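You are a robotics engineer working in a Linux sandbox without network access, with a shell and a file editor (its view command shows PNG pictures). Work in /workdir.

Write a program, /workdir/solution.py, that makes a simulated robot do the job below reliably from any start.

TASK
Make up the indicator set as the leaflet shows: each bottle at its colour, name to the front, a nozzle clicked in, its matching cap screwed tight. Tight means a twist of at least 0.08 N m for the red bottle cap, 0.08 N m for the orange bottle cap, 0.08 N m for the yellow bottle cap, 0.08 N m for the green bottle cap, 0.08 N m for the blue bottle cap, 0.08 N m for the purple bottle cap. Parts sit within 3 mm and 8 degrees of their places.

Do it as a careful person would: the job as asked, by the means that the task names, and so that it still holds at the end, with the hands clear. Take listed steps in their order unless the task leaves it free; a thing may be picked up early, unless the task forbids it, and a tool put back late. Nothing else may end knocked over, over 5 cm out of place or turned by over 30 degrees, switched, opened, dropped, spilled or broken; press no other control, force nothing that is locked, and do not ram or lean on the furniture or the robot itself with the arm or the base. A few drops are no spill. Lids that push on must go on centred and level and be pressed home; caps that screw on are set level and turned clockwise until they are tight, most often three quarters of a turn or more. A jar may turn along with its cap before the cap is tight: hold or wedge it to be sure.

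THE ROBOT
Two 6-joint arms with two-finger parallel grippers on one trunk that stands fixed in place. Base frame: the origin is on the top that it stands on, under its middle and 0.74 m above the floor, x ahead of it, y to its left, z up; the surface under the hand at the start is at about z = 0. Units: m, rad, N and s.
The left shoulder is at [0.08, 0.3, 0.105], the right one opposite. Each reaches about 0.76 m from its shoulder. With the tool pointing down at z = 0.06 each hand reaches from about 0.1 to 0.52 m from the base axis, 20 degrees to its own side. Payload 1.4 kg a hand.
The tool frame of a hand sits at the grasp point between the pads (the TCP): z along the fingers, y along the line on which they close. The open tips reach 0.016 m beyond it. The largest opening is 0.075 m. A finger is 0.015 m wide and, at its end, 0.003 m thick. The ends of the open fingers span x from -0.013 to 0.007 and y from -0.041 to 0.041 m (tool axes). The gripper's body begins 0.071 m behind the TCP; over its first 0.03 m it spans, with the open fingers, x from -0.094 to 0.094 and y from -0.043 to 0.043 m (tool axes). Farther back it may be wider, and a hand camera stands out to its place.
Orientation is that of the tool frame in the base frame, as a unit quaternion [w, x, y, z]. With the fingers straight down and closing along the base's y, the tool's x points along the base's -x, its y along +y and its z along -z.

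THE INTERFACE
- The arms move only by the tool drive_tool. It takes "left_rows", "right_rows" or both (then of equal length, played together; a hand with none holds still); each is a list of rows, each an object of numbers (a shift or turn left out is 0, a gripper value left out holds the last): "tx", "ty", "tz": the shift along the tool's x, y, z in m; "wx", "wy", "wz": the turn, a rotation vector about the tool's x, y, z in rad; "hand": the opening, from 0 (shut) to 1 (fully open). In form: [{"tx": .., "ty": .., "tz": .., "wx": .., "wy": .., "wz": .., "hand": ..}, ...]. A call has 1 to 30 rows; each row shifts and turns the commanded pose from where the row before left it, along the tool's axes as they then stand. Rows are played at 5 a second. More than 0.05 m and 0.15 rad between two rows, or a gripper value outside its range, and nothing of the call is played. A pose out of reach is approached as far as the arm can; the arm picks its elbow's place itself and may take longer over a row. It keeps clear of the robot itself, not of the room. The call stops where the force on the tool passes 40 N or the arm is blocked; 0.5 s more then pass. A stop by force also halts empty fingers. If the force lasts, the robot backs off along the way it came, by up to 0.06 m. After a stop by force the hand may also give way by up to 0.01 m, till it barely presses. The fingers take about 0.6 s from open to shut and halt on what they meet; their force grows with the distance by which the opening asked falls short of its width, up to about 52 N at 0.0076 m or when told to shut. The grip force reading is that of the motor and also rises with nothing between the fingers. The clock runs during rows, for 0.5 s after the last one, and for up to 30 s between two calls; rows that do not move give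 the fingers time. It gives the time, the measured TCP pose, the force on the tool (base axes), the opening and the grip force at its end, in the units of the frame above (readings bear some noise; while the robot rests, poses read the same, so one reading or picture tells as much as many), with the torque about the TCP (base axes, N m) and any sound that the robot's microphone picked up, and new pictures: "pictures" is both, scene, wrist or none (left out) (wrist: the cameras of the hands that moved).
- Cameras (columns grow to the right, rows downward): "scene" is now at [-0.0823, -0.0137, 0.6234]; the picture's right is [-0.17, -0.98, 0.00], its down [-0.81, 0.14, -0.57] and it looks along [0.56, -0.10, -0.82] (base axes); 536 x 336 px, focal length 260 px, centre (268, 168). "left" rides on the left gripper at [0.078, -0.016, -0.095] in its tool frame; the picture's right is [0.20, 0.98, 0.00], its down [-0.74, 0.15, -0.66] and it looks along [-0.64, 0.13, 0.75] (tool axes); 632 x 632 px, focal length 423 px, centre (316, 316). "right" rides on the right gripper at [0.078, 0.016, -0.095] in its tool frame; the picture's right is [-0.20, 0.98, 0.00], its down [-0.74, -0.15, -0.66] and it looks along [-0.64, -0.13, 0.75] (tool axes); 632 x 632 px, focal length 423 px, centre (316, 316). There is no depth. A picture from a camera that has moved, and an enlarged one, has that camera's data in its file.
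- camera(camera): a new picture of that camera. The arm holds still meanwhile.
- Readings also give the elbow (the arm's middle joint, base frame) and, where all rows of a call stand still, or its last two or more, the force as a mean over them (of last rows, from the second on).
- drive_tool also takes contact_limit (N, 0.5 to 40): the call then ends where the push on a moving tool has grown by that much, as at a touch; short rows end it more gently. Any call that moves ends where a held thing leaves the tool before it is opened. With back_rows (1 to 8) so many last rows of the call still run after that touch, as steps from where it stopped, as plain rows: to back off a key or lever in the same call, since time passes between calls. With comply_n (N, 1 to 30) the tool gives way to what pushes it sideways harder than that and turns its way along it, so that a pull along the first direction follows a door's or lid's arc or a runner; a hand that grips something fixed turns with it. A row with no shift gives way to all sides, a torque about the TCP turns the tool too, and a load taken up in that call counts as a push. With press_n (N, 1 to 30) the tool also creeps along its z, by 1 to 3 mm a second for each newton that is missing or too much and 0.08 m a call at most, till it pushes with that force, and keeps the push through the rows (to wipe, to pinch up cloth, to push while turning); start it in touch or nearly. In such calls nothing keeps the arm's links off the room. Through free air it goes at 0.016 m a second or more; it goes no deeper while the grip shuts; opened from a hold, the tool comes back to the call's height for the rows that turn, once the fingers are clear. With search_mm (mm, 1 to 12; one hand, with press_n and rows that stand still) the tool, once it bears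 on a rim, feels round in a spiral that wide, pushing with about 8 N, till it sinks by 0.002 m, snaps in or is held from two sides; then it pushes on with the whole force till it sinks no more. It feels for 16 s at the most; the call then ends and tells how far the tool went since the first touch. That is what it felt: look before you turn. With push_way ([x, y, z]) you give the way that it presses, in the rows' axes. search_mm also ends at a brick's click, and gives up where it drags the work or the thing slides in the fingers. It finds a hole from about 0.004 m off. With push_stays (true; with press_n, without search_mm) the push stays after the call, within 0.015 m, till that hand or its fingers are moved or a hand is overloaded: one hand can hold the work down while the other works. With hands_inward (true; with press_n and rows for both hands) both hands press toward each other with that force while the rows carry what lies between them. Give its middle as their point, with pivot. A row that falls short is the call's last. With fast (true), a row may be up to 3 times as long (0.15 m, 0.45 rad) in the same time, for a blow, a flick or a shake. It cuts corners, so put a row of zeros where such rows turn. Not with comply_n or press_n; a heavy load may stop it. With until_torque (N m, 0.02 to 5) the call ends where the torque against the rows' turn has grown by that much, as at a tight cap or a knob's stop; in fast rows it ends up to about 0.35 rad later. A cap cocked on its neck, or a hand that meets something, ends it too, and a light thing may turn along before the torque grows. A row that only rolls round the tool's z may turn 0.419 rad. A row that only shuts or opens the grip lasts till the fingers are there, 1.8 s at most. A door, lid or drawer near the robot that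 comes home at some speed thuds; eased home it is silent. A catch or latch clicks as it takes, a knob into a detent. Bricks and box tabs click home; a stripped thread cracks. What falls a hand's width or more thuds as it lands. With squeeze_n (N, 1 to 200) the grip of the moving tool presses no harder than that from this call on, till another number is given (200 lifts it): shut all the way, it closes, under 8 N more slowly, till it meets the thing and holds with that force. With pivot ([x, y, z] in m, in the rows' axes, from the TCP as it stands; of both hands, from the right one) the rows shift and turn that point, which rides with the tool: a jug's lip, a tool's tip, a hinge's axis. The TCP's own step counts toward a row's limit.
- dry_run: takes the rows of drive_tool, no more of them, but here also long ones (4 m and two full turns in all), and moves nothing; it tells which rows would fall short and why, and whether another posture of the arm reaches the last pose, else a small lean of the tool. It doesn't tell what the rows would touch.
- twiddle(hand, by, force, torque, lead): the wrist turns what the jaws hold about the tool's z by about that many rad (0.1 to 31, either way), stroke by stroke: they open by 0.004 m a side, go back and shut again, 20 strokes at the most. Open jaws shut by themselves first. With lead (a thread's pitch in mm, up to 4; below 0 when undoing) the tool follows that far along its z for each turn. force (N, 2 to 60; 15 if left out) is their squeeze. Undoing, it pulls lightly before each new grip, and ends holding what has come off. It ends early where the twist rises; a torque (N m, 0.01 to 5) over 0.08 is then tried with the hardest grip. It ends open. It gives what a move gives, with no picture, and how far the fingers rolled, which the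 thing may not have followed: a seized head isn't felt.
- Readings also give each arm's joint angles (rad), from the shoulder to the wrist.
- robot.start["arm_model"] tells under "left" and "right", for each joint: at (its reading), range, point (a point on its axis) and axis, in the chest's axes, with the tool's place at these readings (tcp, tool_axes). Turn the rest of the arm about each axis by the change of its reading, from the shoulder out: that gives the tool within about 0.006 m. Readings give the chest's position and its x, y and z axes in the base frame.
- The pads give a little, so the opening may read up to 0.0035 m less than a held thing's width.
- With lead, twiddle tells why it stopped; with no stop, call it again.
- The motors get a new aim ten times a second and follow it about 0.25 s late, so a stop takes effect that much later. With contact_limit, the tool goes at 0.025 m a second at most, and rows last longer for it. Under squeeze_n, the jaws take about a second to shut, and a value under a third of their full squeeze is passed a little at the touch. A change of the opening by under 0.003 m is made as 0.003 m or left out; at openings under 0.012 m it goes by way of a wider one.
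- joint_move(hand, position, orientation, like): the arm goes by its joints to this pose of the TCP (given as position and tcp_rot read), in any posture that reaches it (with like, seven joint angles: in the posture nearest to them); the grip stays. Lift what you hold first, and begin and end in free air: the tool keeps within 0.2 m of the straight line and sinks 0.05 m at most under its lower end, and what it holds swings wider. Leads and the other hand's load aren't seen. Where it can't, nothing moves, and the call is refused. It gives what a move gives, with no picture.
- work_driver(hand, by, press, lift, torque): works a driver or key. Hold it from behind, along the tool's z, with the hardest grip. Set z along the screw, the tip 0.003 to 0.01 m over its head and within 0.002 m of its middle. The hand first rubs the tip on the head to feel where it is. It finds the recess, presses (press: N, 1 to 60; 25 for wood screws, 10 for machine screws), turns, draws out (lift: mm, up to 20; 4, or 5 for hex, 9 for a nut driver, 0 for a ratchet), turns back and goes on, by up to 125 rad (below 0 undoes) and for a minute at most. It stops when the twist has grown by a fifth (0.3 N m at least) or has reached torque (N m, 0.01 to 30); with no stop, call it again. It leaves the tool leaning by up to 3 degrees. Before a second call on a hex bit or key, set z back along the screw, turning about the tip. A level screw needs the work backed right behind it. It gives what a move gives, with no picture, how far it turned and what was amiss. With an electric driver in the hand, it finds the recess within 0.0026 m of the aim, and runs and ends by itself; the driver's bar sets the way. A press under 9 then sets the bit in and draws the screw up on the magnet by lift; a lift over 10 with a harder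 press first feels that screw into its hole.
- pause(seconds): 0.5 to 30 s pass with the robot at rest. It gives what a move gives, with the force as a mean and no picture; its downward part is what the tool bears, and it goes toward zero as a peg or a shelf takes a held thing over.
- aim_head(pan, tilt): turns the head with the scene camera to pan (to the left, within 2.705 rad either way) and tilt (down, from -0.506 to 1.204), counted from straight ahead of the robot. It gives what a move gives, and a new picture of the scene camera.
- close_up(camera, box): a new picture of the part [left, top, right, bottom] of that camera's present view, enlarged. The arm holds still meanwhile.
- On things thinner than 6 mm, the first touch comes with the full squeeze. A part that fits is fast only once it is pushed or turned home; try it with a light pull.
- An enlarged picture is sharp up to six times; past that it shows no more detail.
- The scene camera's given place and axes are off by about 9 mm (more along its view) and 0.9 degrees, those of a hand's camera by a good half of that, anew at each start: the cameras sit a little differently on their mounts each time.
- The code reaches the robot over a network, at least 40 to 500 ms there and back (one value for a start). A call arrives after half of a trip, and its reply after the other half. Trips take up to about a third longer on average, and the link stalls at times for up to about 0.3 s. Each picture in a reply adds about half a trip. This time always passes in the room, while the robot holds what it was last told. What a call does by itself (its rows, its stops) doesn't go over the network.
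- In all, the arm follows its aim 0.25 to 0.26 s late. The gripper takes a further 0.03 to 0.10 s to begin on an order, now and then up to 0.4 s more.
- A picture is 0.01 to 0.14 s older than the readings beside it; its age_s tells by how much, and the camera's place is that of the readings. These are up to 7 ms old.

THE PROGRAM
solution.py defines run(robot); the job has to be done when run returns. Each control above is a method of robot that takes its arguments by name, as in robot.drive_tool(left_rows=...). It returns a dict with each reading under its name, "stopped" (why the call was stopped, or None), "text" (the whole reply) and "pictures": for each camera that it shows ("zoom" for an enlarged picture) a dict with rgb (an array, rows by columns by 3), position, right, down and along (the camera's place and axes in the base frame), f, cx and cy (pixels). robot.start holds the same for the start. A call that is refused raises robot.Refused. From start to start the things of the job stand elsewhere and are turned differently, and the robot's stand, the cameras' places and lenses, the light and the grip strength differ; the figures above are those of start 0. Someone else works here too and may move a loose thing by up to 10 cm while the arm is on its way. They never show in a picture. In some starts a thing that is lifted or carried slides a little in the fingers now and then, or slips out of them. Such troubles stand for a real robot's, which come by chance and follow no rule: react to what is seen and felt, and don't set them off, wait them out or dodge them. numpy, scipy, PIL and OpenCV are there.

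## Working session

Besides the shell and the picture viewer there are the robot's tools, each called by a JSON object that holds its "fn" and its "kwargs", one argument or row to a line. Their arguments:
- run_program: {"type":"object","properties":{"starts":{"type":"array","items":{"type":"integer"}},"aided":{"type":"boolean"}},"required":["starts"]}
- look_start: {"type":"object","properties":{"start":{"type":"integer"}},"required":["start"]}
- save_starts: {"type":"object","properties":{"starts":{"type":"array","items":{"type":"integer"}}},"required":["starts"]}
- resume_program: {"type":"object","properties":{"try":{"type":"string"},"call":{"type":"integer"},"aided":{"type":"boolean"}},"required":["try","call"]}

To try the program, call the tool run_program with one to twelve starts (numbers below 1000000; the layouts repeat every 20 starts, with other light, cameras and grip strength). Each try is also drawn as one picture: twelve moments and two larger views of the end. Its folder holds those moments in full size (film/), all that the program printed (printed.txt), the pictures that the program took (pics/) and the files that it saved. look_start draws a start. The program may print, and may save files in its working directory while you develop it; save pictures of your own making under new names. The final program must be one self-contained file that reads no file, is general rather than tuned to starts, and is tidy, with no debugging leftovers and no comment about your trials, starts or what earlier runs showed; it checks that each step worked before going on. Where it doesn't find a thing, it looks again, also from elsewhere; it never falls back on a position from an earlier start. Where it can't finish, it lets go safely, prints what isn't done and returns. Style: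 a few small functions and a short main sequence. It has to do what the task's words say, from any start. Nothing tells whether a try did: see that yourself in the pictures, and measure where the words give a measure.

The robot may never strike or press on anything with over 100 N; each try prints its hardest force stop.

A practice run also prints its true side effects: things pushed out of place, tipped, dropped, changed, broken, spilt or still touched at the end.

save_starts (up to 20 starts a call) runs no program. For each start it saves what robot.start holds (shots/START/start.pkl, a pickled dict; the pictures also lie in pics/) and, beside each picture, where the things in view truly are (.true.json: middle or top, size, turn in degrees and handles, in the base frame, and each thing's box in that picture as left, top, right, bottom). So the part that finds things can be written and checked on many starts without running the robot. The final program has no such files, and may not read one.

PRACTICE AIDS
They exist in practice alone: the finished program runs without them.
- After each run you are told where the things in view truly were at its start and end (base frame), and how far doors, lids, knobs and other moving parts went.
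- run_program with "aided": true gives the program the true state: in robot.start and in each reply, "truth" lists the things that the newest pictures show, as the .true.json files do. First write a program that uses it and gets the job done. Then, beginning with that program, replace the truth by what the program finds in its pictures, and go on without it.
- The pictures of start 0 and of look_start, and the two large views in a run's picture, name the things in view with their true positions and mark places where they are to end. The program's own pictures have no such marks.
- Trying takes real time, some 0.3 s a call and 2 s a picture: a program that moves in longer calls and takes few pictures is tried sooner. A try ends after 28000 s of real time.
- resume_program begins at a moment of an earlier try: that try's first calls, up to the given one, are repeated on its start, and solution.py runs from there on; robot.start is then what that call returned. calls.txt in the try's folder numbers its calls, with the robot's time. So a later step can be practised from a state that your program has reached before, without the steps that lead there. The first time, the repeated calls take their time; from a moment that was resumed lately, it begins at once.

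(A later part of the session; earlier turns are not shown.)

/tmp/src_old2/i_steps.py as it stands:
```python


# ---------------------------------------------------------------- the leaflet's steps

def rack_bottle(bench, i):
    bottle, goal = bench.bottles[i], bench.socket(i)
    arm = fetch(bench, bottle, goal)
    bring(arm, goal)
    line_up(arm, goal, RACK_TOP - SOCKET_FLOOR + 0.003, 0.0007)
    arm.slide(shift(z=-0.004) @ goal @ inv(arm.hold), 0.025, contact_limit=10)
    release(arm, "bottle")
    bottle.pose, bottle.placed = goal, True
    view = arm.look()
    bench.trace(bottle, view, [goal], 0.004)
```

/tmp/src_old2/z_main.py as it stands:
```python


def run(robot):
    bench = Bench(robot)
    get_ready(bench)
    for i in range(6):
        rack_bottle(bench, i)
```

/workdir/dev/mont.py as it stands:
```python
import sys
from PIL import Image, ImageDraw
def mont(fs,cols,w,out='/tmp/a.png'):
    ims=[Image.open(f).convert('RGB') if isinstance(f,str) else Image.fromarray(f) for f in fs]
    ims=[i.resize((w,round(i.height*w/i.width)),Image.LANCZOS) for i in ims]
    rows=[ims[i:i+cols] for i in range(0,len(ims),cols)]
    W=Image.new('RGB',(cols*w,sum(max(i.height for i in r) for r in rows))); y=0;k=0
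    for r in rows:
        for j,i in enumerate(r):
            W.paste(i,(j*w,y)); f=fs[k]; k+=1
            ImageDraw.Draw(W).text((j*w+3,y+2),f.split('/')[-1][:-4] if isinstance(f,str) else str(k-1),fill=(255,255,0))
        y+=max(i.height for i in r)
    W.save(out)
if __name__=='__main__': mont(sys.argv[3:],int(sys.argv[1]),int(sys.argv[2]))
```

```bash
cd /workdir && cat src/f_bench.py src/g_look.py
```

```text
# ---------------------------------------------------------------- the bench and the things on it

@dataclass(eq=False)
class Thing:
    kind: str
    colour: str = None
    pose: np.ndarray = None  # None while its place is not known
    last_seen: np.ndarray = None
    sharpness: float = 0.0  # pixels per m in the picture that gave the pose
    placed: bool = False  # at its place in the set
    done: bool = False  # and there for good: clicked in or screwed tight
    tries: int = 0
    searched: bool = False  # looked for everywhere in vain
    faces: np.ndarray = field(default_factory=lambda: np.zeros(4))  # the evidence for a bottle's name on each

    def __str__(self):
        return " ".join(filter(None, (self.colour, self.kind)))

    def lose(self):
        if self.pose is not None:
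            self.last_seen, self.pose = at(self.pose) * [1, 1, 0], None
        self.placed = self.done = False

    def pieces(self, sunk=False):
        return shape(self.kind, self.colour)[sunk and self.kind in ("bottle", "nozzle"):]

    def bodies(self):
        if self.kind == "rack":
            return [apply(self.pose, box([-50, 28], [-198, 198], [0, 22]))]
        return [apply(self.pose, piece.corners) for piece in self.pieces()]

    def middle(self, pose=None):
        return at((self.pose if pose is None else pose) @ shift(z=HEIGHT.get(self.kind, 0) / 2))


def standing(T):
    return lean(T) < 45 * DEG


def is_sunk(T):
    """Whether a part at T stands in a hole."""
    return bool(standing(T) and T[2, 3] > 2 * MM)


def lying(kind, x, y, bearing):
    """The pose of a part on its side, with its middle over (x, y)."""
    return shift(x, y, WIDTH[kind] / 2) @ turn(2, bearing) @ turn(1, np.pi / 2) @ shift(z=-HEIGHT[kind] / 2)


def attitudes(kind, x, y):
    """The poses in which a thing may rest round a point of the table."""
    bearings = np.arange(0, 360, {"block": 4, "bottle": 15}.get(kind, 20)) * DEG
    upright = shift(x, y) @ turn(2, bearings[:{"block": 45, "bottle": 6}.get(kind, 1)])
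    return list(upright) + (list(lying(kind, x, y, bearings)) if kind in WIDTH else [])


def blobs(view, thing):
    """The points of the table over which the view shows a patch of the thing's colour."""
    if thing.kind == "nozzle":
        size = int(0.03 * view.f / view.pose[2, 3]) | 1
        mask = cv2.morphologyEx(view.feature("light"), cv2.MORPH_TOPHAT, np.ones((size, size))) > 1
    else:
        mask = view.feature(max(thing.pieces(), key=lambda piece: piece.weight).feature) > 0.5
    mask = cv2.morphologyEx((mask * view.open).astype(np.uint8), cv2.MORPH_OPEN, np.ones((3, 3)))
    _, _, stats, centres = cv2.connectedComponentsWithStats(mask)
    points = view.on_level(centres[1:], min(HEIGHT.get(thing.kind, 0.03) / 2, 0.035))
    areas = stats[1:, 4] * (np.linalg.norm(points - at(view.pose), axis=1) / view.f) ** 2
    least = {"block": 2000, "nozzle": 60}.get(thing.kind, 150) * MM ** 2
    return [points[i] for i in np.argsort(-areas) if areas[i] > least]


def on_faces(view, T, heights):
    """For each face of a bottle at T, the pixels at these heights (mm) that the view shows well."""
    for F in T @ turn(2, np.arange(4) * np.pi / 2):
        points = apply(F, box([-16], np.linspace(-9, 9, 7), heights))
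        facing = unit(at(view.pose) - points.mean(0)) @ -F[:3, 0]
        uv = view.project(points)
        yield uv[(sample(view.open, uv) > 0.99) & (facing > max(0.2, 300 / view.pixels_per_m(F)))]


def read_faces(view, T):
    """For each face of a bottle at T: above 0 where the view shows the name on it, below where it shows none."""
    pale = [sample(view.feature("hsv"), uv)[:, 1] < 0.33 for uv in on_faces(view, T, np.linspace(28, 43, 6))]
    return np.array([np.clip((p.mean() - 0.35) / 0.3, -1, 1) * len(p) / 42 if len(p) > 20 else 0 for p in pale])


def wears(view, T, colour):
    """Whether a bottle at T shows a sleeve of this colour."""
    uv = np.vstack(list(on_faces(view, T, [21, 23, 30, 36, 42, 48])))
    vivid = sample(view.feature("hsv"), uv)[:, 1] > 0.33
    return vivid.sum() > 4 and sample(view.feature(colour), uv[vivid]).mean() > 0.5


class Bench:
    """The robot, and what is known of the things before it."""

    def __init__(self, robot):
        self.robot = robot
        self.arms = [Arm(self, side) for side in SIDE]
        for arm in self.arms:
            arm.take_readings(robot.start)
        self.rack, self.leaflet, self.block = Thing("rack", done=True), Thing("leaflet"), Thing("block")
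        self.bottles = [Thing("bottle", colour) for colour in COLOURS]
        self.caps = [Thing("cap", colour) for colour in COLOURS]
        self.nozzles = [Thing("nozzle") for _ in COLOURS]
        self.parts = self.bottles + self.caps + self.nozzles
        self.things = [self.rack, self.leaflet, self.block] + self.parts
        self.overview, self.head_correction = robot.start["pictures"]["scene"], np.eye(4)
        self.clicks = 0

    def call(self, control, **arguments):
        try:
            reply = getattr(self.robot, control)(**arguments)
        except self.robot.Refused as refusal:
            raise Failure(f"the robot refused a call: {refusal}") from refusal
        if "left_position" in reply:
            for arm in self.arms:
                arm.take_readings(reply)
        self.clicks += any(sound in str(reply.get("heard")) for sound in ("snap", "click"))
        return reply

    def loose(self):
        held = [arm.load for arm in self.arms]
        return [thing for thing in [self.block] + self.parts if not thing.placed and thing not in held]

    def obstacles(self, arm, besides=None):
        held = [other.load for other in self.arms]
        return [(t.kind, t.pose) for t in self.things if t.pose is not None and t is not besides and t not in held] \
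            + [("pole", np.eye(4))] + [("arm foot", arm_base(side)) for side in SIDE] \
            + [("parked arm", arm_base(other.side)) for other in self.arms if arm not in (other, None)]

    def place(self, kind, i):
        """Where a part is to end, at the rack's i-th colour."""
        return self.rack.pose @ shift(0, (2.5 - i) * SOCKET_PITCH, SOCKET_FLOOR + SEAT[kind])

    def holes(self):
        if self.block.pose is None:
            return []
        return list(self.block.pose @ shift(0, (2.5 - np.arange(6)) * HOLE_PITCH, BLOCK_TOP - STEM))

    def on_bench(self, point):
        x, y, _ = at(inv(self.rack.pose) @ shift(*point))
        return point[0] > 0.03 and x < 0.45 and abs(y) < 0.6

    def head_view(self, picture):
        view = View(picture, picture_pose(picture) @ self.head_correction)
        return view.without([body for arm in self.arms for body in arm.bodies()])

    def view_of(self, thing, T, view):
        """The view without what stands before this thing at T."""
        eye, middle = at(view.pose), thing.middle(T)
        far = np.linalg.norm(middle - eye) - 0.006 if thing.kind in WIDTH else np.inf
        before = [part for part in self.parts if part.pose is not None and np.linalg.norm(part.middle() - eye) < far]
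        ahead = np.array([[[*middle[:2], 0, 0]], [[*(middle + 5 * MM * unit(eye - middle))[:2], 0, 0]]])
        for slab in (self.rack, self.block):
            if slab.pose is not None and T[2, 3] < 0.02:
                gaps = clearance(ahead, [(slab.kind, slab.pose)], 0.1, table=False)
                before += [slab] * int(0 < gaps[1] < gaps[0])
        return view.without([body for other in before if other is not thing for body in other.bodies()])

    def sight_rack(self, arm, view):
        """Calibrate an arm on the rack, if its camera's view shows enough of it."""
        pieces, T, doubt, tool = self.rack.pieces(), self.rack.pose, arm.doubt, arm.tool
        view = self.view_of(self.rack, T, view)
        tags = view.project(apply(T, np.array([piece.corners.mean(0) for piece in pieces[:6]])))
        if sample(view.open, tags).sum() < 1.5 or view.pixels_per_m(T) < 900:
            return
        shifts, turns = doubt / MM / 2, doubt / MM / 8
        if doubt > 0.004:
            poses = [T @ turn(2, a * turns * DEG) @ shift(z=z * doubt) for a in np.linspace(-1.5, 1.5, 7)
                     for z in (-0.4, 0, 0.4)]
            T, _ = search(pieces[:6], poses, view, doubt * 1.3, 0.004)
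            T = fit(pieces[:6], T, [view], spread_in(tool, T, 8, 4), 8 * MM).pose
            shifts, turns = 8, 4
        found = fit(pieces, T, [view], spread_in(tool, T, shifts, turns), 3 * MM)
        if found.score > 0.55 and found.shown > 0.12:
            S = spread(shifts, turns)
            arm.calibrate(self.rack.pose @ inv(found.pose) @ tool, S @ inv(found.information + np.eye(6)) @ S)

    def trace(self, thing, view, poses, radius):
        """Fit a thing that rests in one of the poses, within the radius."""
        view, pieces = self.view_of(thing, poses[0], view), thing.pieces(is_sunk(poses[0]))
        step = np.clip(radius / 5, 1.5 * MM, 3 * MM if thing.kind == "nozzle" else 5 * MM)
        fits = []
        for group in ([T for T in poses if standing(T)], [T for T in poses if not standing(T)]):
            if group:
                T, _ = search(pieces, group, view, radius, step)
                freedom = spread_in(shift(*thing.middle(T)), T, [5, 5, 0], [0, 0, 12])
                fits.append(fit(pieces, T, [view], freedom, 1.5 * step))
        return max(fits, key=lambda found: found.score)

    def note(self, thing, view, found):
        """Take over a fitted pose, unless a much sharper picture has given nearly the same."""
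        sharpness = view.pixels_per_m(found.pose) * found.shown
        moved = np.inf if thing.pose is None else apart(thing.pose, found.pose)
        if moved > 0.02:
            thing.faces = np.zeros(4)
        if moved > 0.008 or sharpness > 0.7 * thing.sharpness:
            thing.pose, thing.sharpness = found.pose, sharpness
        if thing.kind == "bottle":
            faces = 0.7 * thing.faces + read_faces(self.view_of(thing, found.pose, view), found.pose)
            k = faces.argmax()
            thing.pose, thing.faces = thing.pose @ turn(2, k * np.pi / 2), np.roll(faces, -k)
        for other in self.loose():
            if other.pose is not None and other is not thing and self.block not in (thing, other) \
                    and np.linalg.norm((other.middle() - thing.middle())[:2]) < WIDTH[thing.kind] * 0.75:
                other.lose()

    def confirm(self, thing, view):
        """Whether the view shows the thing at its place. One that plainly is not there is lost."""
        if thing.pose is None or view.pixels_per_m(thing.pose) < 800 \
                or not sample(view.open, view.project(thing.middle()[None])):
            return False
        found = self.trace(thing, view, [thing.pose], 0.012)
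        if found.score > 0.6 and found.shown > 0.4:
            self.note(thing, view, found)
            return True
        if found.score < 0.35 and found.shown > 0.8 and view.pixels_per_m(thing.pose) > 0.6 * thing.sharpness:
            thing.lose()
        return False

    def detect(self, thing, view):
        """Look for a thing wherever the view shows nothing known that is as large as it."""
        known = [t for t in self.things if t is not thing and t.pose is not None
                 and (t.placed or WIDTH.get(t.kind, 1) >= WIDTH.get(thing.kind, 1))]
        spots = blobs(view.without([body for t in known for body in t.bodies()], 5), thing)
        radius = {"block": 0.05, "bottle": 0.024}.get(thing.kind, 0.012)
        places = [(attitudes(thing.kind, *spot[:2]), radius) for spot in spots if self.on_bench(spot)
                  and (thing.pose is None or np.linalg.norm(spot - thing.middle()) < 0.15)][:4]
        holes = {"nozzle": self.holes(), "bottle": [self.place("bottle", i) for i in range(6)]}.get(thing.kind, [])
        places[:0] = [([T], 0.004) for T in holes if all(apart(T, t.pose) > 0.012 for t in known)]
        for poses, radius in places:
            if view.pixels_per_m(poses[0]) > 800:
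                found = self.trace(thing, view, poses, radius)
                if found.score > (0.8 if thing.kind == "cap" else 0.68) and found.shown > 0.45 \
                        and found.score * found.shown > 0.42 \
                        and (thing.kind != "bottle" or wears(view, found.pose, thing.colour)):
                    thing.lose()
                    self.note(thing, view, found)
                    return True
        return False

    def observe(self, view):
        """Bring the loose things' places up to date. Gives those that the view shows."""
        seen = [thing for thing in self.loose() if self.confirm(thing, view)]
        for thing in self.loose():
            if thing not in seen and (thing.pose is None or thing.kind != "nozzle"):
                if self.detect(thing, view):
                    seen.append(thing)
                elif thing.kind == "nozzle":
                    break
        return [thing for thing in seen if thing.pose is not None]


# ---------------------------------------------------------------- looking round

def look_from(arm, tools, costs):
    """Look from the cheapest of the tool poses that the arm can get to."""
    for i in np.argsort(costs)[:4]:
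        if np.isfinite(costs[i]):
            with suppress(NoWay):
                arm.travel(arm.joints_for(tools[i]), OPEN)
                return arm.look()
    raise NoWay(f"the {arm.side} arm finds no place to look from")


def look_at(bench, point, liking=lambda eyes: RANDOM.uniform(0, 0.6, len(eyes))):
    """Look at a point with the better placed hand; liking rates the ways from the point to the camera."""
    offers = []
    for arm in bench.arms:
        tools, costs = arm.viewpoints(point)
        eyes = at(tools @ arm.mount) - point
        way = np.linalg.norm(arm.joints_for(tools) - arm.q, axis=1)
        costs = costs + 3 * np.linalg.norm(eyes, axis=1) + 0.2 * np.nan_to_num(way) - liking(unit(eyes))
        offers.append((arm, tools, costs + RANDOM.uniform(0, 0.1, len(costs))))
    return look_from(*min(offers, key=lambda offer: offer[2].min()))


def zoom_on(bench, corners):
    """An enlarged view of the scene camera that takes in the corners; None if they are out of its picture."""
    for arm in bench.arms:
        arm.park()
    size = np.array(bench.overview["rgb"].shape[1::-1])
    uv = View(bench.overview, picture_pose(bench.overview) @ bench.head_correction).project(corners)
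    low, high = np.clip(uv.min(0), 0, size).astype(int), np.clip(uv.max(0), 0, size).astype(int)
    if (high - low).min() > 20:
        reply = bench.call("close_up", camera="scene", box=[*low.tolist(), *high.tolist()])
        return bench.head_view(reply["pictures"]["zoom"])


def views_of_bench(bench, likely_place):
    """Views over the whole bench, nearest to the likely place first: from the head, then twice from the hands."""
    def nearest_first(xs, ys):
        spots = [at(bench.rack.pose @ shift(x, y)) for x in xs for y in ys]
        while spots:
            yield spots.pop(np.argmin([np.linalg.norm(spot - likely_place()) for spot in spots]))

    for spot in nearest_first((-0.08, 0.13), (-0.3, 0, 0.3)):
        view = zoom_on(bench, spot + box([-130, 130], [-175, 175], [0, 60]))
        if view:
            yield view
    for _ in range(2):
        for spot in nearest_first((-0.1, 0.04, 0.18), np.arange(-0.45, 0.46, 0.15)):
            with suppress(NoWay):
                yield look_at(bench, spot)


def survey(bench, kinds):
    """Look round until the places of the loose things of these kinds are known, or there is nowhere left to look."""
    def missing():
        return [thing for thing in bench.loose() if thing.kind in kinds and thing.pose is None and not thing.searched]

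    def likely_place():
        thing = missing()[0]
        side = {"bottle": 0.35, "cap": -0.4}.get(thing.kind, 0)
        return at(bench.rack.pose @ shift(0.05, side)) if thing.last_seen is None else thing.last_seen

    for _ in range(2):
        if missing() and missing()[0].last_seen is not None:
            with suppress(NoWay):
                bench.observe(look_at(bench, likely_place()))
    views = views_of_bench(bench, likely_place)
    while missing() and (view := next(views, None)):
        bench.observe(view)
    for thing in missing():
        thing.searched = True


def find_rack(bench):
    """Find the rack with the scene camera, turning the head if need be, and correct that camera's pose on it."""
    pieces = bench.rack.pieces()
    for pan in (0, 0.35, -0.35, None):
        view = View(bench.overview, picture_pose(bench.overview))
        T, _ = search(pieces[:6], [shift(0.25, -0.05) @ turn(2, a * DEG) for a in range(-8, 9, 4)], view, 0.22, 0.007)
        T = fit(pieces[:6], T, [view], spread([10, 10, 0], [0, 0, 3]), 10 * MM).pose
        found = fit(pieces, T, [view], spread_in(view.pose, T, 6, 0.6), 4 * MM)
        if found.score > 0.6:
            bench.rack.pose, bench.head_correction = T, inv(view.pose) @ T @ inv(found.pose) @ view.pose
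            return
        if pan is not None:
            bench.overview = bench.call("aim_head", pan=pan, tilt=0.95)["pictures"]["scene"]
    raise Failure("the rack is not to be seen")


def find_leaflet(bench):
    view, pieces = bench.head_view(bench.overview), bench.leaflet.pieces()
    poses = [bench.rack.pose @ shift(0.2, y) @ turn(2, a * DEG) @ LEAFLET_LEAN
             for a in range(-20, 21, 4) for y in (-0.1, 0.1)]
    T, _ = search(pieces, poses, view, 0.13, 0.008)
    bench.leaflet.pose = fit(pieces, T, [view], spread_in(shift(*at(T)), T, [10, 10, 2], [0, 0.3, 3]), 10 * MM).pose


def find_mount(arm):
    """Raise an arm to its parked posture, and learn where its camera sits from the fingers in its pictures."""
    pictures = [arm.bench.robot.start["pictures"][arm.side]]
    arm.swing(np.minimum(arm.q + [0, -0.1, 0, 0.1, 0, 0], JOINT_HIGH - 0.05))
    for roll in (0, 0.8, -0.8):
        arm.swing(PARKED + [0, 0, 0, 0, 0, roll], OPEN)
        pictures.append(arm.rest(pictures="wrist")["pictures"][arm.side])
        found = fit_mount(arm.side, pictures[-2:], arm.opening)
        if found.score > 0.6:
            arm.mount = found.pose
            return
    raise Failure(f"the {arm.side} hand's camera does not see its fingers")


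def calibrate(bench, arm):
    """Learn what an arm's readings miss, from views of the rack."""
    near = min((at(bench.place("bottle", i)) for i in range(1, 5)), key=lambda p: abs(p[1] - 0.08 * SIDE[arm.side]))
    for roll, slant, along in [(0, 10, 0), (50, 0, 0), (95, 15, 0), (10, 30, 0.1), (-50, 0, 0), (-95, 15, 0.03),
                               (-20, 0, 0.05), (30, 20, 0), (0, 0, 0), (-40, 20, 0), (70, 10, 0.05)]:
        tools, costs = arm.viewpoints(near - [0.02, along * SIDE[arm.side], -0.02])
        off = abs(arm.joints_for(tools)[:, 5] - roll * DEG) + abs(np.pi - lean(tools) - slant * DEG)
        with suppress(NoWay):
            look_from(arm, tools, 0.3 * costs + np.nan_to_num(off))
        if len(arm.sightings) >= 7:
            break
    if len(arm.sightings) < 4:
        raise Failure(f"the {arm.side} hand's camera does not see the rack well enough")


def get_ready(bench):
    find_rack(bench)
    find_leaflet(bench)
    for arm in bench.arms:
        find_mount(arm)
    for view in itertools.islice(views_of_bench(bench, lambda: at(bench.rack.pose)), 6):
        bench.observe(view)
    for arm in bench.arms[::-1]:
        calibrate(bench, arm)
```

```bash
cd /workdir && cat src/h_carry.py src/i_steps.py src/z_main.py
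```

```text
# ---------------------------------------------------------------- picking and carrying

# The point of the pads (tool frame) that meets a part, and the part's height there.
PAD = {"bottle": (-0.004, 0, 0.006), "nozzle": (0, 0, 0.013), "cap": (0, 0, 0.009)}
GRIP_HEIGHT = {"bottle": 0.043, "nozzle": 0.0128, "cap": 0.013}
SQUEEZE = {"bottle": 25, "nozzle": 35, "cap": 30}
SPARE = 0.016  # how much wider than a part the fingers open
UP = shift(z=0.06)
SLANTS = np.array([-110, -90, -75, -60, -50, -40, -30, -20, -10, 0, 10, 20, 30, 40, 50, 60, 75, 90, 110]) * DEG


def grips(kind, slants=SLANTS):
    """Tool poses in a part's frame, slanted about the line on which the fingers close."""
    slanted = shift(z=GRIP_HEIGHT[kind]) @ turn(1, slants) @ DOWN @ shift(*-np.array(PAD[kind]))
    return (turn(2, np.arange(4 if kind == "bottle" else 1) * np.pi / 2)[:, None] @ slanted).reshape(-1, 4, 4)


def best_tools(arm, part, poses, choices, margin=0.0025):
    """For each pose of a part and each grip, the least effort and its tool pose; round parts may be spun."""
    spins = turn(2, np.arange(1 if part.kind == "bottle" else 24) * 15 * DEG)
    tools = poses[:, None, None] @ (spins @ choices[:, None])
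    opening, obstacles = WIDTH[part.kind] + SPARE, arm.bench.obstacles(arm, part)
    costs = arm.effort(tools, opening, obstacles, margin)
    fine = np.isfinite(costs)
    costs[fine] += 0.5 * arm.effort(UP @ tools[fine], opening, obstacles, 3 * margin)
    costs += RANDOM.uniform(0, 0.4 * min(part.tries, 3), costs.shape)
    if is_sunk(poses[0]):  # a camera on the robot's side of the rack sees the most
        costs += 0.2 * (1 + tools[..., :3, 0] @ arm.bench.rack.pose[:3, 0])
    best = costs.argmin(-1)[..., None]
    return np.take_along_axis(costs, best, -1)[..., 0], np.take_along_axis(tools, best[..., None, None], 2)[:, :, 0]


def free_spots(bench, part, goal, count=16):
    """Poses on clear stretches of the table, on a part's way to its goal, in which it can be put down."""
    points = np.array([(x, y, 0.01, MM) for x in np.arange(0.1, 0.47, 0.03) for y in np.arange(-0.45, 0.46, 0.03)])
    gaps = clearance(points[:, None], bench.obstacles(None, part), 0.09, table=False)
    detour = sum(np.linalg.norm(points[:, :2] - at(T)[:2], axis=1) for T in (part.pose, goal))
    cost, poses = np.where(gaps > 0.045, detour - 3 * gaps, np.inf), []
    bearings = np.arange(0, 360, 30) * DEG
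    for _ in range(count):
        if np.isfinite(cost.min()):
            x, y = points[cost.argmin(), :2]
            cost[np.linalg.norm(points[:, :2] - [x, y], axis=1) < 0.055] = np.inf
            poses += list(shift(x, y) @ turn(2, bearings[:12 if part.kind == "bottle" else 1]))
            poses += list(lying(part.kind, x, y, bearings)) if not standing(part.pose) else []
    return np.array(poses)


@dataclass
class Plan:
    cost: float
    arm: Arm
    tool: np.ndarray  # where to grip
    spot: np.ndarray = None  # where to put the part down for another grip, if it cannot go straight to its goal


def plan_carry(bench, part, goal, detours=True):
    """The easiest way to get a part to its goal."""
    choices = grips(part.kind)
    starts = [best_tools(arm, part, part.pose[None], choices) for arm in bench.arms]
    ends = [best_tools(arm, part, goal[None], choices)[0] for arm in bench.arms]
    plans = [Plan((costs + end).min(), arm, tools[0, (costs + end).argmin()])
             for arm, (costs, tools), end in zip(bench.arms, starts, ends)]
    if detours and min(plan.cost for plan in plans) > 3:
        spots = free_spots(bench, part, goal)
        stops = [best_tools(arm, part, spots, choices)[0] for arm in bench.arms]
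        onward = np.min([(stop + end).min(1) for stop, end in zip(stops, ends)], 0)
        for arm, (costs, tools), stop in zip(bench.arms, starts, stops):
            total = costs + stop + onward[:, None]
            i, k = np.unravel_index(total.argmin(), total.shape)
            plans.append(Plan(total.min() + 1, arm, tools[0, k], spots[i]))
    return min(plans, key=lambda plan: plan.cost)


def holds(arm, kind):
    return -0.004 < arm.opening - WIDTH[kind] < 0.003


def aim(bench, arm, part, tool, opening):
    """Go above a loose part and look at it afresh. Gives the tool pose that grips it as it now lies."""
    grip = inv(part.pose) @ tool
    arm.travel(arm.joints_for(UP @ tool), opening)
    if part not in bench.observe(arm.look()):
        part.lose()
        raise Failure(f"the {part} is not where it was")
    change, tool = untwist(inv(tool) @ part.pose @ grip), part.pose @ grip
    if np.linalg.norm(change[:3]) > 0.015 or np.linalg.norm(change[3:]) > 20 * DEG \
            or np.isinf(arm.effort(tool[None], opening, bench.obstacles(arm, part), 0)[0]):
        raise Failure(f"the {part} lies otherwise than it seemed")
    return tool


def close_in(arm, part, tool):
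    """Go down from above until the open fingers are round a part, and shut them."""
    arm.settle(UP @ tool, 0.003)
    arm.slide(shift(z=MM) @ tool, 0.025, contact_limit=8)
    if arm.tool[2, 3] > tool[2, 3] + 0.006:
        raise Failure(f"the fingers have met something on their way to the {part}")
    arm.settle(tool, 0.001)
    arm.rest(opening=0, squeeze_n=SQUEEZE[part.kind])


def release(arm):
    """Open the fingers and draw them straight up."""
    arm.load = None
    arm.rest(opening=arm.opening + SPARE)
    arm.slide(UP @ arm.tool, 0.08)


def pick(bench, arm, part, tool):
    """Grip a loose part and lift it."""
    tool = aim(bench, arm, part, tool, WIDTH[part.kind] + SPARE)
    close_in(arm, part, tool)
    if not holds(arm, part.kind):
        part.lose()
        raise Failure(f"the grip on the {part} has missed")
    arm.load, arm.hold = part, shift(*at(inv(tool) @ arm.tool) * -np.array([1, 0, 1])) @ inv(tool) @ part.pose
    arm.slide(UP @ tool, 0.06)


def draw_clear(bench, part):
    """Pinch a part that lies too near to something else, any way round, and draw it into the open."""
    corners, bearings, offers = np.vstack(part.bodies()), np.arange(0, 360, 15) * DEG, []
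    ways = shift(0.04 * np.cos(bearings), 0.04 * np.sin(bearings), MM)
    balls = np.array(PART_BALLS[part.kind]) * MM
    gaps = clearance(balls_at(ways @ part.pose, balls), bench.obstacles(None, part), 0.06, table=False)
    ways, gaps = ways[np.argsort(-gaps)[:6]], np.sort(gaps)[::-1][:6]
    heights = np.array([0, max(corners[:, 2].max() - 0.007 - part.middle()[2], 0)])
    for arm, frame in itertools.product(bench.arms, shift(*part.middle()) @ turn(2, bearings)):
        across = apply(inv(frame), corners)[:, 1]
        opening, obstacles = np.ptp(across) + SPARE / 2, bench.obstacles(arm, part)
        pinches = frame @ shift(0, across.min() + np.ptp(across) / 2, heights)
        tools = (pinches[:, None] @ turn(1, SLANTS[6:-6]) @ DOWN @ shift(*-np.array(PAD[part.kind]))).reshape(-1, 4, 4)
        costs = arm.effort(np.array([np.eye(4), UP, *ways])[:, None] @ tools, opening, obstacles, MM)
        costs = costs[0] + costs[1] + costs[2:] - 100 * gaps[:, None] + RANDOM.uniform(0, 0.4 * part.tries)
        way, tool = np.unravel_index(costs.argmin(), costs.shape)
        offers.append((costs.min() if opening < OPEN else np.inf, arm, tools[tool], opening, ways[way]))
    cost, arm, tool, opening, way = min(offers, key=lambda offer: offer[0])
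    if np.isinf(cost):
        raise NoWay(f"the {part} cannot be gripped where it is")
    close_in(arm, part, aim(bench, arm, part, tool, opening))
    arm.slide(way @ arm.tool, 0.025, contact_limit=8)
    release(arm)
    part.pose = way @ part.pose
    part.lose()


def measure_hold(arm, view):
    """Find how the part sits in the fingers; it may have slid or swung."""
    part, tool = arm.load, arm.tool
    pieces = shape("nozzle", "shaded") if part.kind == "nozzle" else part.pieces()
    pads = tool @ shift(*PAD[part.kind])
    best = Fit(None, -1, 0)
    for slides, swings in [([0], [0]), (np.arange(0, 13, 3), np.arange(-24, 25, 6))]:
        poses = [shift(z=-slide * MM) @ pads @ turn(1, swing * DEG) @ inv(pads) @ part.pose
                 for slide in slides for swing in swings]
        T, _ = search(pieces, poses, view, 0, 0.002)
        found = fit(pieces, T, [view], spread_in(pads, T, [1.5, 0.5, 1.5], [1, 4, 1]), 3 * MM)
        if found.score > best.score + 0.15:
            best = found
        if best.score > 0.75:
            break
    if best.score > 0.6:
        part.pose, arm.hold = best.pose, inv(tool) @ best.pose


def bring(arm, goal):
    """Carry the part to above its goal. Gives the view from there, and the goal, spun to suit the arm."""
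    part = arm.load
    costs, tools = best_tools(arm, part, goal[None], inv(arm.hold)[None], MM)
    if np.isinf(costs[0, 0]):
        raise NoWay(f"the {part} cannot be taken to its place as it is held")
    goal = tools[0, 0] @ arm.hold
    arm.travel(arm.joints_for(UP @ tools[0, 0]))
    view = arm.look()
    measure_hold(arm, view)
    return view, goal


def lower(arm, goal, height, tolerance):
    """Line the held part up this high over its goal, and lower it until it touches."""
    T = goal @ inv(arm.hold)
    arm.settle(shift(z=arm.tool[2, 3] - T[2, 3]) @ T, 0.003)
    if not arm.slide(shift(z=height + MM) @ T, 0.025, contact_limit=5)["stopped"]:
        arm.settle(shift(z=height) @ T, tolerance)
        arm.slide(shift(z=-0.006) @ T, 0.015, contact_limit=5)


def put_down(bench, arm, spot):
    part = arm.load
    view, spot = bring(arm, spot)
    bench.observe(view)
    lower(arm, spot, 0.008, 0.003)
    release(arm)
    part.pose, part.sharpness = shift(*(at(part.pose) - at(spot)) * [1, 1, 0]) @ spot, 0


def recover(bench):
    """After a step that has failed: get the hands clear, and put down what they hold."""
    for arm, _ in itertools.product(bench.arms, range(3)):
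        with suppress(Failure):
            if arm.shut and not arm.load:
                arm.rest(opening=arm.opening + SPARE)
            if arm.tool[2, 3] < CRUISE + 0.04:
                arm.slide(shift(z=CRUISE + 0.05 - arm.tool[2, 3]) @ arm.tool, 0.06)
            if arm.load:
                spots = free_spots(bench, arm.load, arm.load.pose, 30)
                costs, _ = best_tools(arm, arm.load, spots, inv(arm.hold)[None])
                put_down(bench, arm, spots[(costs[:, 0] + 4 * apart(spots, arm.tool)).argmin()])


def read_name(bench, bottle):
    """Look round a bottle until it is known which face bears its name."""
    for _ in range(5):
        if bottle.pose is None or bottle.faces[0] > 0.3 or (bottle.faces[1:] < -0.3).all():
            return
        normals = -(bottle.pose @ turn(2, np.flatnonzero(bottle.faces > -0.3) * np.pi / 2))[:, :3, 0]
        bench.observe(look_at(bench, bottle.middle(), lambda eyes: 3 * ramp(eyes @ normals.T, 0.2, 0.45).sum(1)))


def fetch(bench, part, goal):
    """Get a part into a hand that can take it to its goal, by way of the table if need be. Gives that arm."""
    for _ in range(5):
        survey(bench, ("block", part.kind))
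        if part.kind == "bottle":
            read_name(bench, part)
        if part.pose is None:
            raise Failure(f"the {part} is not to be found")
        plan = plan_carry(bench, part, goal)
        if np.isinf(plan.cost):
            draw_clear(bench, part)
            continue
        pick(bench, plan.arm, part, plan.tool)
        if plan.spot is None:
            return plan.arm
        put_down(bench, plan.arm, plan.spot)
    raise Failure(f"the {part} cannot be got to its place")


# ---------------------------------------------------------------- the leaflet's steps

# How far above its final place a part meets the rim that it has to enter, and how far it may rest above that place.
ENTRY = {"bottle": RACK_TOP - SOCKET_FLOOR, "nozzle": STEM, "cap": 0.012}
SLACK = {"bottle": 0.005, "nozzle": 0.005, "cap": 0.009}
SEATING_FORCE = {"bottle": 8, "nozzle": 25, "cap": 5}
TWIST, TURN_STEP = 0.2, 7.5 * DEG  # N m on a cap, well over what makes it tight; its turn from row to row


def rise_of(bench, part, view):
    """How far above its place the view shows a part: infinite if it is askew or not there, None if hidden."""
    view, pieces = bench.view_of(part, part.pose, view), part.pieces(True)
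    T, _ = search(pieces, shift(z=np.arange(0, 11, 2) * MM) @ part.pose, view, 0, 2 * MM)
    found = fit(pieces, T, [view], spread([0.8, 0.8, 3], [3, 3, 3]), 3 * MM)
    if found.shown > 0.4:
        return (at(found.pose) - at(part.pose))[2] if found.score > 0.45 and lean(found.pose) < 8 * DEG else np.inf


def set_in(bench, part, goal):
    """Fetch a part and set it into or onto its place, feeling for the way in where it meets a rim."""
    arm, kind = fetch(bench, part, goal), part.kind
    for _ in range(3):
        _, goal = bring(arm, goal)
        if not holds(arm, kind):
            raise Failure(f"the {part} has slid in the fingers")
        clicks = bench.clicks
        lower(arm, goal, ENTRY[kind] + 0.005, 0.0009)
        touched = part.pose[2, 3]
        if bench.clicks == clicks and (kind == "nozzle" or touched > goal[2, 3] + SLACK[kind]):
            arm.rest(2, search_mm=4, **arm.pressing(SEATING_FORCE[kind]))
        if bench.clicks > clicks or part.pose[2, 3] < max(goal[2, 3] + SLACK[kind], touched - 0.004):
            release(arm)
            part.pose, part.placed, part.done = goal, True, kind == "bottle" or bench.clicks > clicks
            if rise_of(bench, part, arm.look()) == np.inf:
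                part.lose()
                raise Failure(f"the {part} has not stayed in its place")
            return
        arm.slide(UP @ goal @ inv(arm.hold), 0.04)
    raise Failure(f"the {part} does not go into its place")


def take_hold(arm, part, tool):
    """Grip a part at its place in the set."""
    arm.travel(arm.joints_for(UP @ tool), WIDTH[part.kind] + SPARE)
    arm.look()
    close_in(arm, part, tool)
    if not holds(arm, part.kind):
        part.lose()
        raise Failure(f"the {part} is not in its place")


def rack_bottle(bench, i):
    set_in(bench, bench.bottles[i], bench.place("bottle", i))


def fit_nozzle(bench, i):
    nozzles, goal = bench.nozzles, bench.place("nozzle", i)
    if not nozzles[i].placed:
        survey(bench, ("block", "nozzle"))
        costs = {k: plan_carry(bench, nozzle, goal, False).cost + nozzle.tries for k, nozzle in enumerate(nozzles)
                 if nozzle.pose is not None and not nozzle.placed}
        k = min(costs, key=costs.get, default=i)
        nozzles[i], nozzles[k] = nozzles[k], nozzles[i]
        set_in(bench, nozzles[i], goal)
    nozzle = nozzles[i]
    if not nozzle.done:
        offers = [(arm, *best_tools(arm, nozzle, goal[None], grips("nozzle", np.zeros(1)))) for arm in bench.arms]
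        arm, _, tools = min(offers, key=lambda offer: offer[1][0, 0])
        take_hold(arm, nozzle, shift(z=0.003) @ tools[0, 0])
        clicks = bench.clicks
        arm.rest(2, search_mm=3, **arm.pressing(30))
        release(arm)
        rise = rise_of(bench, nozzle, arm.look())
        nozzle.done = bench.clicks > clicks or (rise is not None and rise < 0.0015)
        if not nozzle.done:
            raise Failure("the nozzle has not clicked in")


def longest_stroke(bench, cap):
    """The arm that can turn a cap the farthest in one grip, and the tool poses of that clockwise stroke."""
    offers = []
    for arm, grip in itertools.product(bench.arms, grips("cap", np.array([0, -10, 10, -20, 20]) * DEG)):
        tools = shift(z=2 * MM) @ cap.pose @ turn(2, -np.arange(96) * TURN_STEP) @ grip
        costs = arm.effort(tools, WIDTH["cap"] + SPARE, bench.obstacles(arm, cap), 0.003)
        costs += arm.effort(UP @ tools, WIDTH["cap"] + SPARE, bench.obstacles(arm, cap), 0.008)
        costs[joint_room(arm.joints_for(tools)) < 0.1] = np.inf
        for run in np.ma.clump_unmasked(np.ma.masked_invalid(costs)):
            gain = len(tools[run][:31]) - 4 * costs[run].mean() - 3 * apart(arm.tool, cap.pose)
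            offers.append((gain, arm, tools[run][:31]))
    _, arm, tools = max(offers, key=lambda offer: offer[0], default=(0, None, []))
    if len(tools) < 8:
        raise NoWay(f"there is no room to turn the {cap}")
    return arm, tools


def stroke(arm, tools):
    """Turn the gripped cap along the tool poses until it resists. Gives the turn, and whether it did resist."""
    level = shift(z=arm.tool[2, 3] - tools[0, 2, 3])
    reply = arm.drive([arm.reading_for(level @ T) for T in tools[1:]], until_torque=TWIST, **arm.pressing(3))
    reached = np.linalg.norm(tools[:, :3, :3] - arm.tool[:3, :3], axis=(1, 2)).argmin()
    return reached, "torque" in (reply["stopped"] or "")


def screw_cap(bench, i):
    cap = bench.caps[i]
    if not cap.placed:
        set_in(bench, cap, bench.place("cap", i))
    arm, tools = longest_stroke(bench, cap)
    take_hold(arm, cap, tools[0])
    turned, resisted = 0, False
    while turned < 5 * np.pi * 2:
        reached, resists = stroke(arm, tools)
        turned += max(reached, 1) * TURN_STEP
        if resisted and resists and reached <= 3:
            break
        resisted = resists
        arm.rest(opening=WIDTH["cap"] + SPARE)
        arm.drive([arm.reading_for(T) for T in tools[reached::-1][:30]])
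        arm.settle(tools[0], 0.001)
        arm.rest(opening=0, squeeze_n=SQUEEZE["cap"])
    release(arm)
    rise = rise_of(bench, cap, arm.look())
    cap.done = resists and rise != np.inf and (turned > 3 * np.pi or (rise or 0) < 0.003)
    if not cap.done:
        raise Failure(f"the {cap} has not screwed down")


def check_set(bench):
    """Look the rack over from the head. What is missing there, or faces the wrong way, is to be done again."""
    view = zoom_on(bench, apply(bench.rack.pose, box([-50, 30], [-190, 190], [0, 120])))
    rack = bench.rack.pose
    found = fit(bench.rack.pieces(), rack, [bench.view_of(bench.rack, rack, view)], spread_in(view.pose, rack, 3, 0.3))
    view.pose = rack @ inv(found.pose) @ view.pose
    for stack in zip(bench.bottles, bench.nozzles, bench.caps):
        bottle, *upper = placed = [part for part in stack if part.placed] or [None]
        if bottle and rise_of(bench, placed[-1], view) == np.inf:
            placed[-1].lose()
        elif bottle and not upper and read_faces(bench.view_of(bottle, bottle.pose, view), bottle.pose)[0] < -0.5:
            bottle.placed = bottle.done = False
            bottle.faces = np.array([0, 0, 0, -1.0])
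            bottle.pose = bottle.pose @ turn(2, np.pi / 2)


def work_through(bench, step, parts, bases):
    """Do a step at each colour whose base is ready, trying again where it fails."""
    for _ in range(5):
        wanted = [i for i in range(6) if bases[i].done and not parts[i].done]
        if not wanted:
            return
        for i in wanted:
            try:
                step(bench, i)
            except Failure as failure:
                print(f"Trouble at {COLOURS[i]}: {failure}.")
                parts[i].tries += 1
                recover(bench)
        with suppress(Failure):
            check_set(bench)


def finish(bench):
    """Get the hands clear and tell what is not done."""
    recover(bench)
    for arm in bench.arms:
        with suppress(Failure):
            arm.park()
    undone = [f"{colour} {part.kind}" for parts in (bench.bottles, bench.nozzles, bench.caps)
              for colour, part in zip(COLOURS, parts) if not part.done]
    print("Not done: " + ", ".join(undone) + "." if undone else "The indicator set is made up.")


def run(robot):
    bench = Bench(robot)
    try:
        get_ready(bench)
        for _ in range(2):
            work_through(bench, rack_bottle, bench.bottles, [bench.rack] * 6)
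            work_through(bench, fit_nozzle, bench.nozzles, bench.bottles)
            work_through(bench, screw_cap, bench.caps, bench.nozzles)
    except Failure as failure:
        print(f"Cannot go on: {failure}.")
    finish(bench)
```

```bash
cd /workdir && cat dev/hooks.py dev/build.sh dev/lib.py; sh dev/build.sh
```

```text
# ================= development hooks (not in the final program)
import pickle as _pk, time as _tm, traceback as _tb, functools as _ft, re as _re, os as _os
np.set_printoptions(precision=4, suppress=True, linewidth=200)
_S = dict(n=0, clock=0, replies=[], f=None, t0=_tm.time(), depth=0, bench=None)
def L(*a):
    if _S['f'] is None: _S['f'] = open(_os.environ.get('LOGTO', 'log.txt'), 'w')
    print(f"[{_S['n']:4d} {_S['clock']:6.1f} {_tm.time()-_S['t0']:5.0f}]", ' ' * _S['depth'], *a, file=_S['f'], flush=True)
def P(T):
    if T is None: return None
    return f"({T[0,3]*1e3:.1f},{T[1,3]*1e3:.1f},{T[2,3]*1e3:.1f} h{heading(T[:3,0 if lean(T)<0.8 or lean(T)>1.9 else 2])/DEG:.0f} l{lean(T)/DEG:.1f})"
def D(A, B):
    "B relative to A, world axes"
    return f"[{' '.join(f'{v:.1f}' for v in (at(B)-at(A))*1e3)} | {' '.join(f'{v:.1f}' for v in untwist(B@inv(A))[3:]/DEG)}]"
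_call = Bench.call
def _logged_call(self, control, **a):
    _S['bench'] = self; _S['n'] += 1
    r = _call(self, control, **a)
    _S['clock'] = r.get('clock', _S['clock'])
    _S['replies'].append((_S['n'], control, {k: v for k, v in a.items() if 'rows' not in k}, {**r, 'pictures': {c: {k: v for k, v in p.items() if k != 'rgb'} for c, p in r.get('pictures', {}).items()}}))
    side = next((s for s in SIDE if s + '_rows' in a or a.get('hand') == s), None)
    opts = {k: v for k, v in a.items() if 'rows' not in k and k != 'push_way'}
    if side and (opts.keys() - {'pictures'} or r['stopped'] or 'sound' in r['text']):
        arm = self.arms[side == 'right']
        L('call', control, side, opts, 'tool', P(arm.tool), 'w%.1f' % (arm.opening * 1e3), 'F', r[side + '_ft_force'], 'g', r[side + '_grip_force'], 'stop:', (r['stopped'] or '')[:75],
          {k: v for k, v in r.items() if not k.startswith(('left', 'right', 'chest', 'head', 'stopped')) and k not in ('text', 'pictures', 'truth', 'clock', 'stopped')})
    return r
Bench.call = _logged_call
def _wrap(owner, name, before=None, after=None, nest=False):
    g = globals(); f = getattr(owner, name) if owner else g.get(name)
    if f is None: return
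    @_ft.wraps(f)
    def w(*a, **k):
        b = before(*a, **k) if before else None
        _S['depth'] += nest
        try: r = f(*a, **k)
        except Failure as e:
            if nest: L('FAIL', name, e)
            raise
        finally: _S['depth'] -= nest
        if after: after(r, b, *a, **k)
        return r
    if owner: setattr(owner, name, w)
    else: g[name] = w
_wrap(Arm, 'calibrate', lambda s, T, c: s.tool, lambda r, b, s, T, c: L('calib', s.side, len(s.sightings), 'jump', D(b, T), 'resid', D(inv(s.correction) @ T, T), 'sd', (np.sqrt(np.diag(c)) / [MM, MM, MM, DEG, DEG, DEG]).round(2)))
_wrap(Arm, 'settle', lambda s, T, t: (_S['n'], s.tool), lambda r, b, s, T, t: L('settle', _S['n'] - b[0], D(T, b[1]), '->', D(T, s.tool)))
_wrap(Arm, 'travel', lambda s, q, o=None: (_S['n'], _tm.process_time()), lambda r, b, s, q, o=None: L('travel', s.side, _S['n'] - b[0], (q / DEG).round(), D(forward(s.side, q), s.reading), 'cpu %.1f' % (_tm.process_time() - b[1])))
_wrap(Bench, 'observe', lambda s, v: ({t: t.pose for t in s.loose()}, _tm.process_time()), lambda r, b, s, v: L('observe', 'cpu %.1f' % (_tm.process_time() - b[1]), '; '.join(f"{t} {'NEW ' + P(t.pose) if b[0][t] is None else '%.1f' % (apart(b[0][t], t.pose) * 1e3)}" for t in r), 'LOST', [str(t) for t in b[0] if t.pose is None and b[0][t] is not None]))
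_wrap(None, 'plan_carry', lambda *a, **k: _tm.process_time(), lambda r, b, bench, part, goal, detours=True: detours and L('plan', part, P(part.pose), part.faces.round(1), r.arm.side, 'cost %.2f' % r.cost, P(r.tool), 'spot', P(r.spot), 'cpu %.1f' % (_tm.process_time() - b)))
_wrap(None, 'measure_hold', lambda arm, v: arm.load.pose, lambda r, b, arm, v: L('hold', (untwist(inv(arm.tool) @ arm.load.pose @ inv(b) @ arm.tool) / [MM, MM, MM, DEG, DEG, DEG]).round(1), 'foot', D(b, arm.load.pose), 'score %.2f shown %.2f' % (_S['fit'].score, _S['fit'].shown)))
_wrap(None, 'fit_mount', None, lambda r, b, side, *a: L('mount', side, D(nominal_mount(side), r.pose), round(r.score, 2)))
for _n in ('get_ready', 'rack_bottle', 'fit_nozzle', 'screw_cap', 'pick', 'put_down', 'survey', 'bring', 'release', 'lower', 'read_name', 'draw_clear', 'recover', 'check_set', 'take_hold', 'set_in'):
    _wrap(None, _n, (lambda n: lambda *a, **k: L(n, *[str(x) for x in a if isinstance(x, (int, Thing))]) if n not in ('survey', 'read_name') else None)(_n), None, True)
_wrap(None, 'stroke', None, lambda r, b, arm, tools: L('stroke', len(tools), r, D(tools[r[0]], arm.tool)))
_fit = fit
def fit(*a, **k):
    _S['fit'] = r = _fit(*a, **k); return r
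_wrap(None, 'rise_of', None, lambda r, b, bench, part, v: L('rise', part, r and round(r * 1e3, 1), D(part.pose, _S['fit'].pose), 'score %.2f shown %.2f' % (_S['fit'].score, _S['fit'].shown)))
_S['views'] = []
def _keep(view, bench, arm):
    things = [bench.rack, bench.leaflet, bench.block] + bench.parts
    _S['views'].append(dict(n=_S['n'], cam=arm.side if arm else 'zoom' if _S['n'] else 'scene', pose=view.pose, f=view.f, centre=view.centre, open=np.packbits(view.open > 0.5), shape=view.open.shape,
                            tool=arm and arm.tool, opening=arm and arm.opening, load=arm and arm.load and things.index(arm.load), things=[dict(t.__dict__) for t in things]))
_wrap(Arm, 'look', None, lambda v, b, s, *a, **k: _keep(v, s.bench, s))
_wrap(Bench, 'head_view', None, lambda v, b, s, p: _keep(v, s, None))
def snapshot(bench, name):
    if _os.environ.get('LOGTO'): return
    things = [bench.rack, bench.leaflet, bench.block] + bench.bottles + bench.caps + bench.nozzles
    _pk.dump(dict(things=[t.__dict__ for t in things], head=bench.head_correction, scene=bench.overview, n=_S['n'],
                  arms=[{**{k: v for k, v in a.__dict__.items() if k != 'bench'}, 'load': a.load and things.index(a.load)} for a in bench.arms]), open(f'snap_{name}.pkl', 'wb'))
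    L('SNAP', name)
def restore(robot, path):
    s = _pk.load(open(path, 'rb')); robot.start.setdefault('pictures', {})['scene'] = s['scene']; bench = Bench(robot)
    things = [bench.rack, bench.leaflet, bench.block] + bench.parts
    for t, d in zip(things, s['things']): t.__dict__.update(d)
    for a, d in zip(bench.arms, s['arms']):
        a.__dict__.update(d); a.load = a.load and things[a.load]; a.take_readings(robot.start)
    bench.head_correction = s['head']; _S['n'] = s['n']
    return bench
for _n in ('get_ready', 'rack_bottle', 'fit_nozzle', 'screw_cap'):
    _wrap(None, _n, None, (lambda n: lambda r, b, bench, *a: snapshot(bench, f"{n}{''.join(str(x) for x in a if isinstance(x, int))}"))(_n))
_run = run
def run(robot):
    _S['start'] = {**robot.start, 'pictures': {c: {k: v for k, v in p.items() if k != 'rgb'} for c, p in robot.start.get('pictures', {}).items()}}
    try: globals().get('experiment', _run)(robot)
    except Exception: L(_tb.format_exc()); print(_tb.format_exc()[-200:])
    finally:
        _pk.dump((_S['start'], _S['replies']), open('replies.pkl', 'wb')); _pk.dump(_S['views'], open('views.pkl', 'wb')); L('END')
        print('calls', _S['n'], 'clock', _S['clock'], 'real', round(_tm.time() - _S['t0']), 'cpu', round(_tm.process_time()))
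#!/bin/sh
# build.sh [experiment file]
cd /workdir; cat src/*.py dev/hooks.py $1 > solution.py; python3 -m py_compile solution.py && wc -l solution.py
import glob,pickle,json,sys,time
for _f in sorted(glob.glob('/workdir/src/[a-y]_*.py')): exec(compile(open(_f).read(),_f,'exec'))
from PIL import Image
sys.path.insert(0,'/workdir/dev')
from mont import mont
np.set_printoptions(precision=4,suppress=True,linewidth=200)
def draw(view,items,crop=None,size=300,tracer=None):
    """items: list of (pieces,T)"""
    pts=[view.project(apply(T,(tracer or outline)(p,T,view).points)) for p,T in items]
    im=(255*(view.rgb/255.)**0.7).astype('u1'); im[(view.open<0.5)&(np.indices(view.open.shape).sum(0)%6==0)]=[0,120,255]
    if crop:
        a=np.vstack(pts[:1]); c=(a.min(0)+a.max(0))/2; h=np.ptp(a,axis=0).max()*0.5*crop; k=size/(2*h)
        im=cv2.warpAffine(im,np.array([[k,0,size/2-k*c[0]],[0,k,size/2-k*c[1]]]),(size,size),flags=cv2.INTER_CUBIC); pts=[(p-c)*k+size/2 for p in pts]
    for p in pts:
        for u in np.clip(p,-999,9999): cv2.circle(im,tuple((u*16).astype(int)),14,(0,255,255),-1,cv2.LINE_AA,4)
    return im
def truth(s):
    th={}
    for f in glob.glob(f'/workdir/shots/{s}/pics/*.true.json'):
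        for t in json.load(open(f))['things']: th[(t['name'],tuple(t['centre']))]=t
    return list(th.values())
def load_views(run):
    d=glob.glob(f'/workdir/runs/{run}*')[0] if run[-1]!='/' else '/workdir/runs/'+run[:-1]; out={}; fs=pic_files(d)
    for r in pickle.load(open(d+'/views.pkl','rb')):
        f=fs.get((r['n'],r['cam']),'')
        if not os.path.exists(f): continue
        v=View(dict(rgb=np.array(Image.open(f).convert('RGB')),f=r['f'],cx=r['centre'][0]+.5,cy=r['centre'][1]+.5),r['pose'])
        v.open=np.unpackbits(r['open'])[:v.open.size].reshape(r['shape']).astype('f4'); v.rec=r; out[r['n']]=v
    return out
def bench_at(v):
    b=Bench.__new__(Bench); ts=[Thing(**{k:copy.copy(x) for k,x in t.items() if k in Thing.__dataclass_fields__}) for t in v.rec['things']]
    b.rack,b.leaflet,b.block=ts[:3]; b.parts=ts[3:]; b.bottles,b.caps,b.nozzles=ts[3:9],ts[9:15],ts[15:]; b.arms=[]; b.things=ts
    return b
import os
def pic_files(d):
    st,rs=pickle.load(open(d+'/replies.pkl','rb')); fs=sorted(glob.glob(d+'/pics/*.png'),key=lambda f:int(f.split('/')[-1].split('_')[0])); out={}
    for n,_,_,r in [(0,0,0,st)]+rs:
        for c in r['pictures']:
            f=next((f for f in fs if f.endswith(f'_{c}.png') and (n==0)==('/000_' in f)),None)
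            if f: fs.remove(f); out[n,c]=f
    return out
def show_fit(view,pieces,T,size=260,crop=1.35,text=''):
    line=outline(pieces,T,view); uv=view.project(apply(T,line.points)); e,ok,hid=find_edges(view,line,T,2.0)
    miss=abs(((uv-e)*line.normals).sum(1))
    c=(uv.min(0)+uv.max(0))/2; h=np.ptp(uv,axis=0).max()*0.5*crop; k=size/(2*h)
    im=(255*(view.rgb/255.)**0.8).astype('u1'); im=cv2.warpAffine(im,np.array([[k,0,size/2-k*c[0]],[0,k,size/2-k*c[1]]]),(size,size),flags=cv2.INTER_CUBIC)
    for u,o,hd,m in zip((uv-c)*k+size/2,ok,hid,miss): cv2.circle(im,tuple((u*16).astype(int)),20,(0,100,255) if hd else (0,255,0) if o and m<1.5 else (255,0,255),-1,cv2.LINE_AA,4)
    cv2.putText(im,text,(2,size-5),0,0.45,(0,0,0),3); cv2.putText(im,text,(2,size-5),0,0.45,(255,255,255),1)
    return im
def layout_run(n): return glob.glob(f'/workdir/runs/01[567]_start{n}')[0]
def layout(n):
    th = {(t['name'], tuple(t['centre'])): t for t in truth(n)}
    st, rs = pickle.load(open(layout_run(n) + '/replies.pkl', 'rb'))
    for r in [st] + [r[3] for r in rs]:
        for t in r.get('truth', []):
            if not any(k[0] == t['name'] and np.linalg.norm(np.subtract(k[1], t['centre'])) < 0.01 for k in th): th[t['name'], tuple(t['centre'])] = t
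    return list(th.values())
1662 solution.py
```

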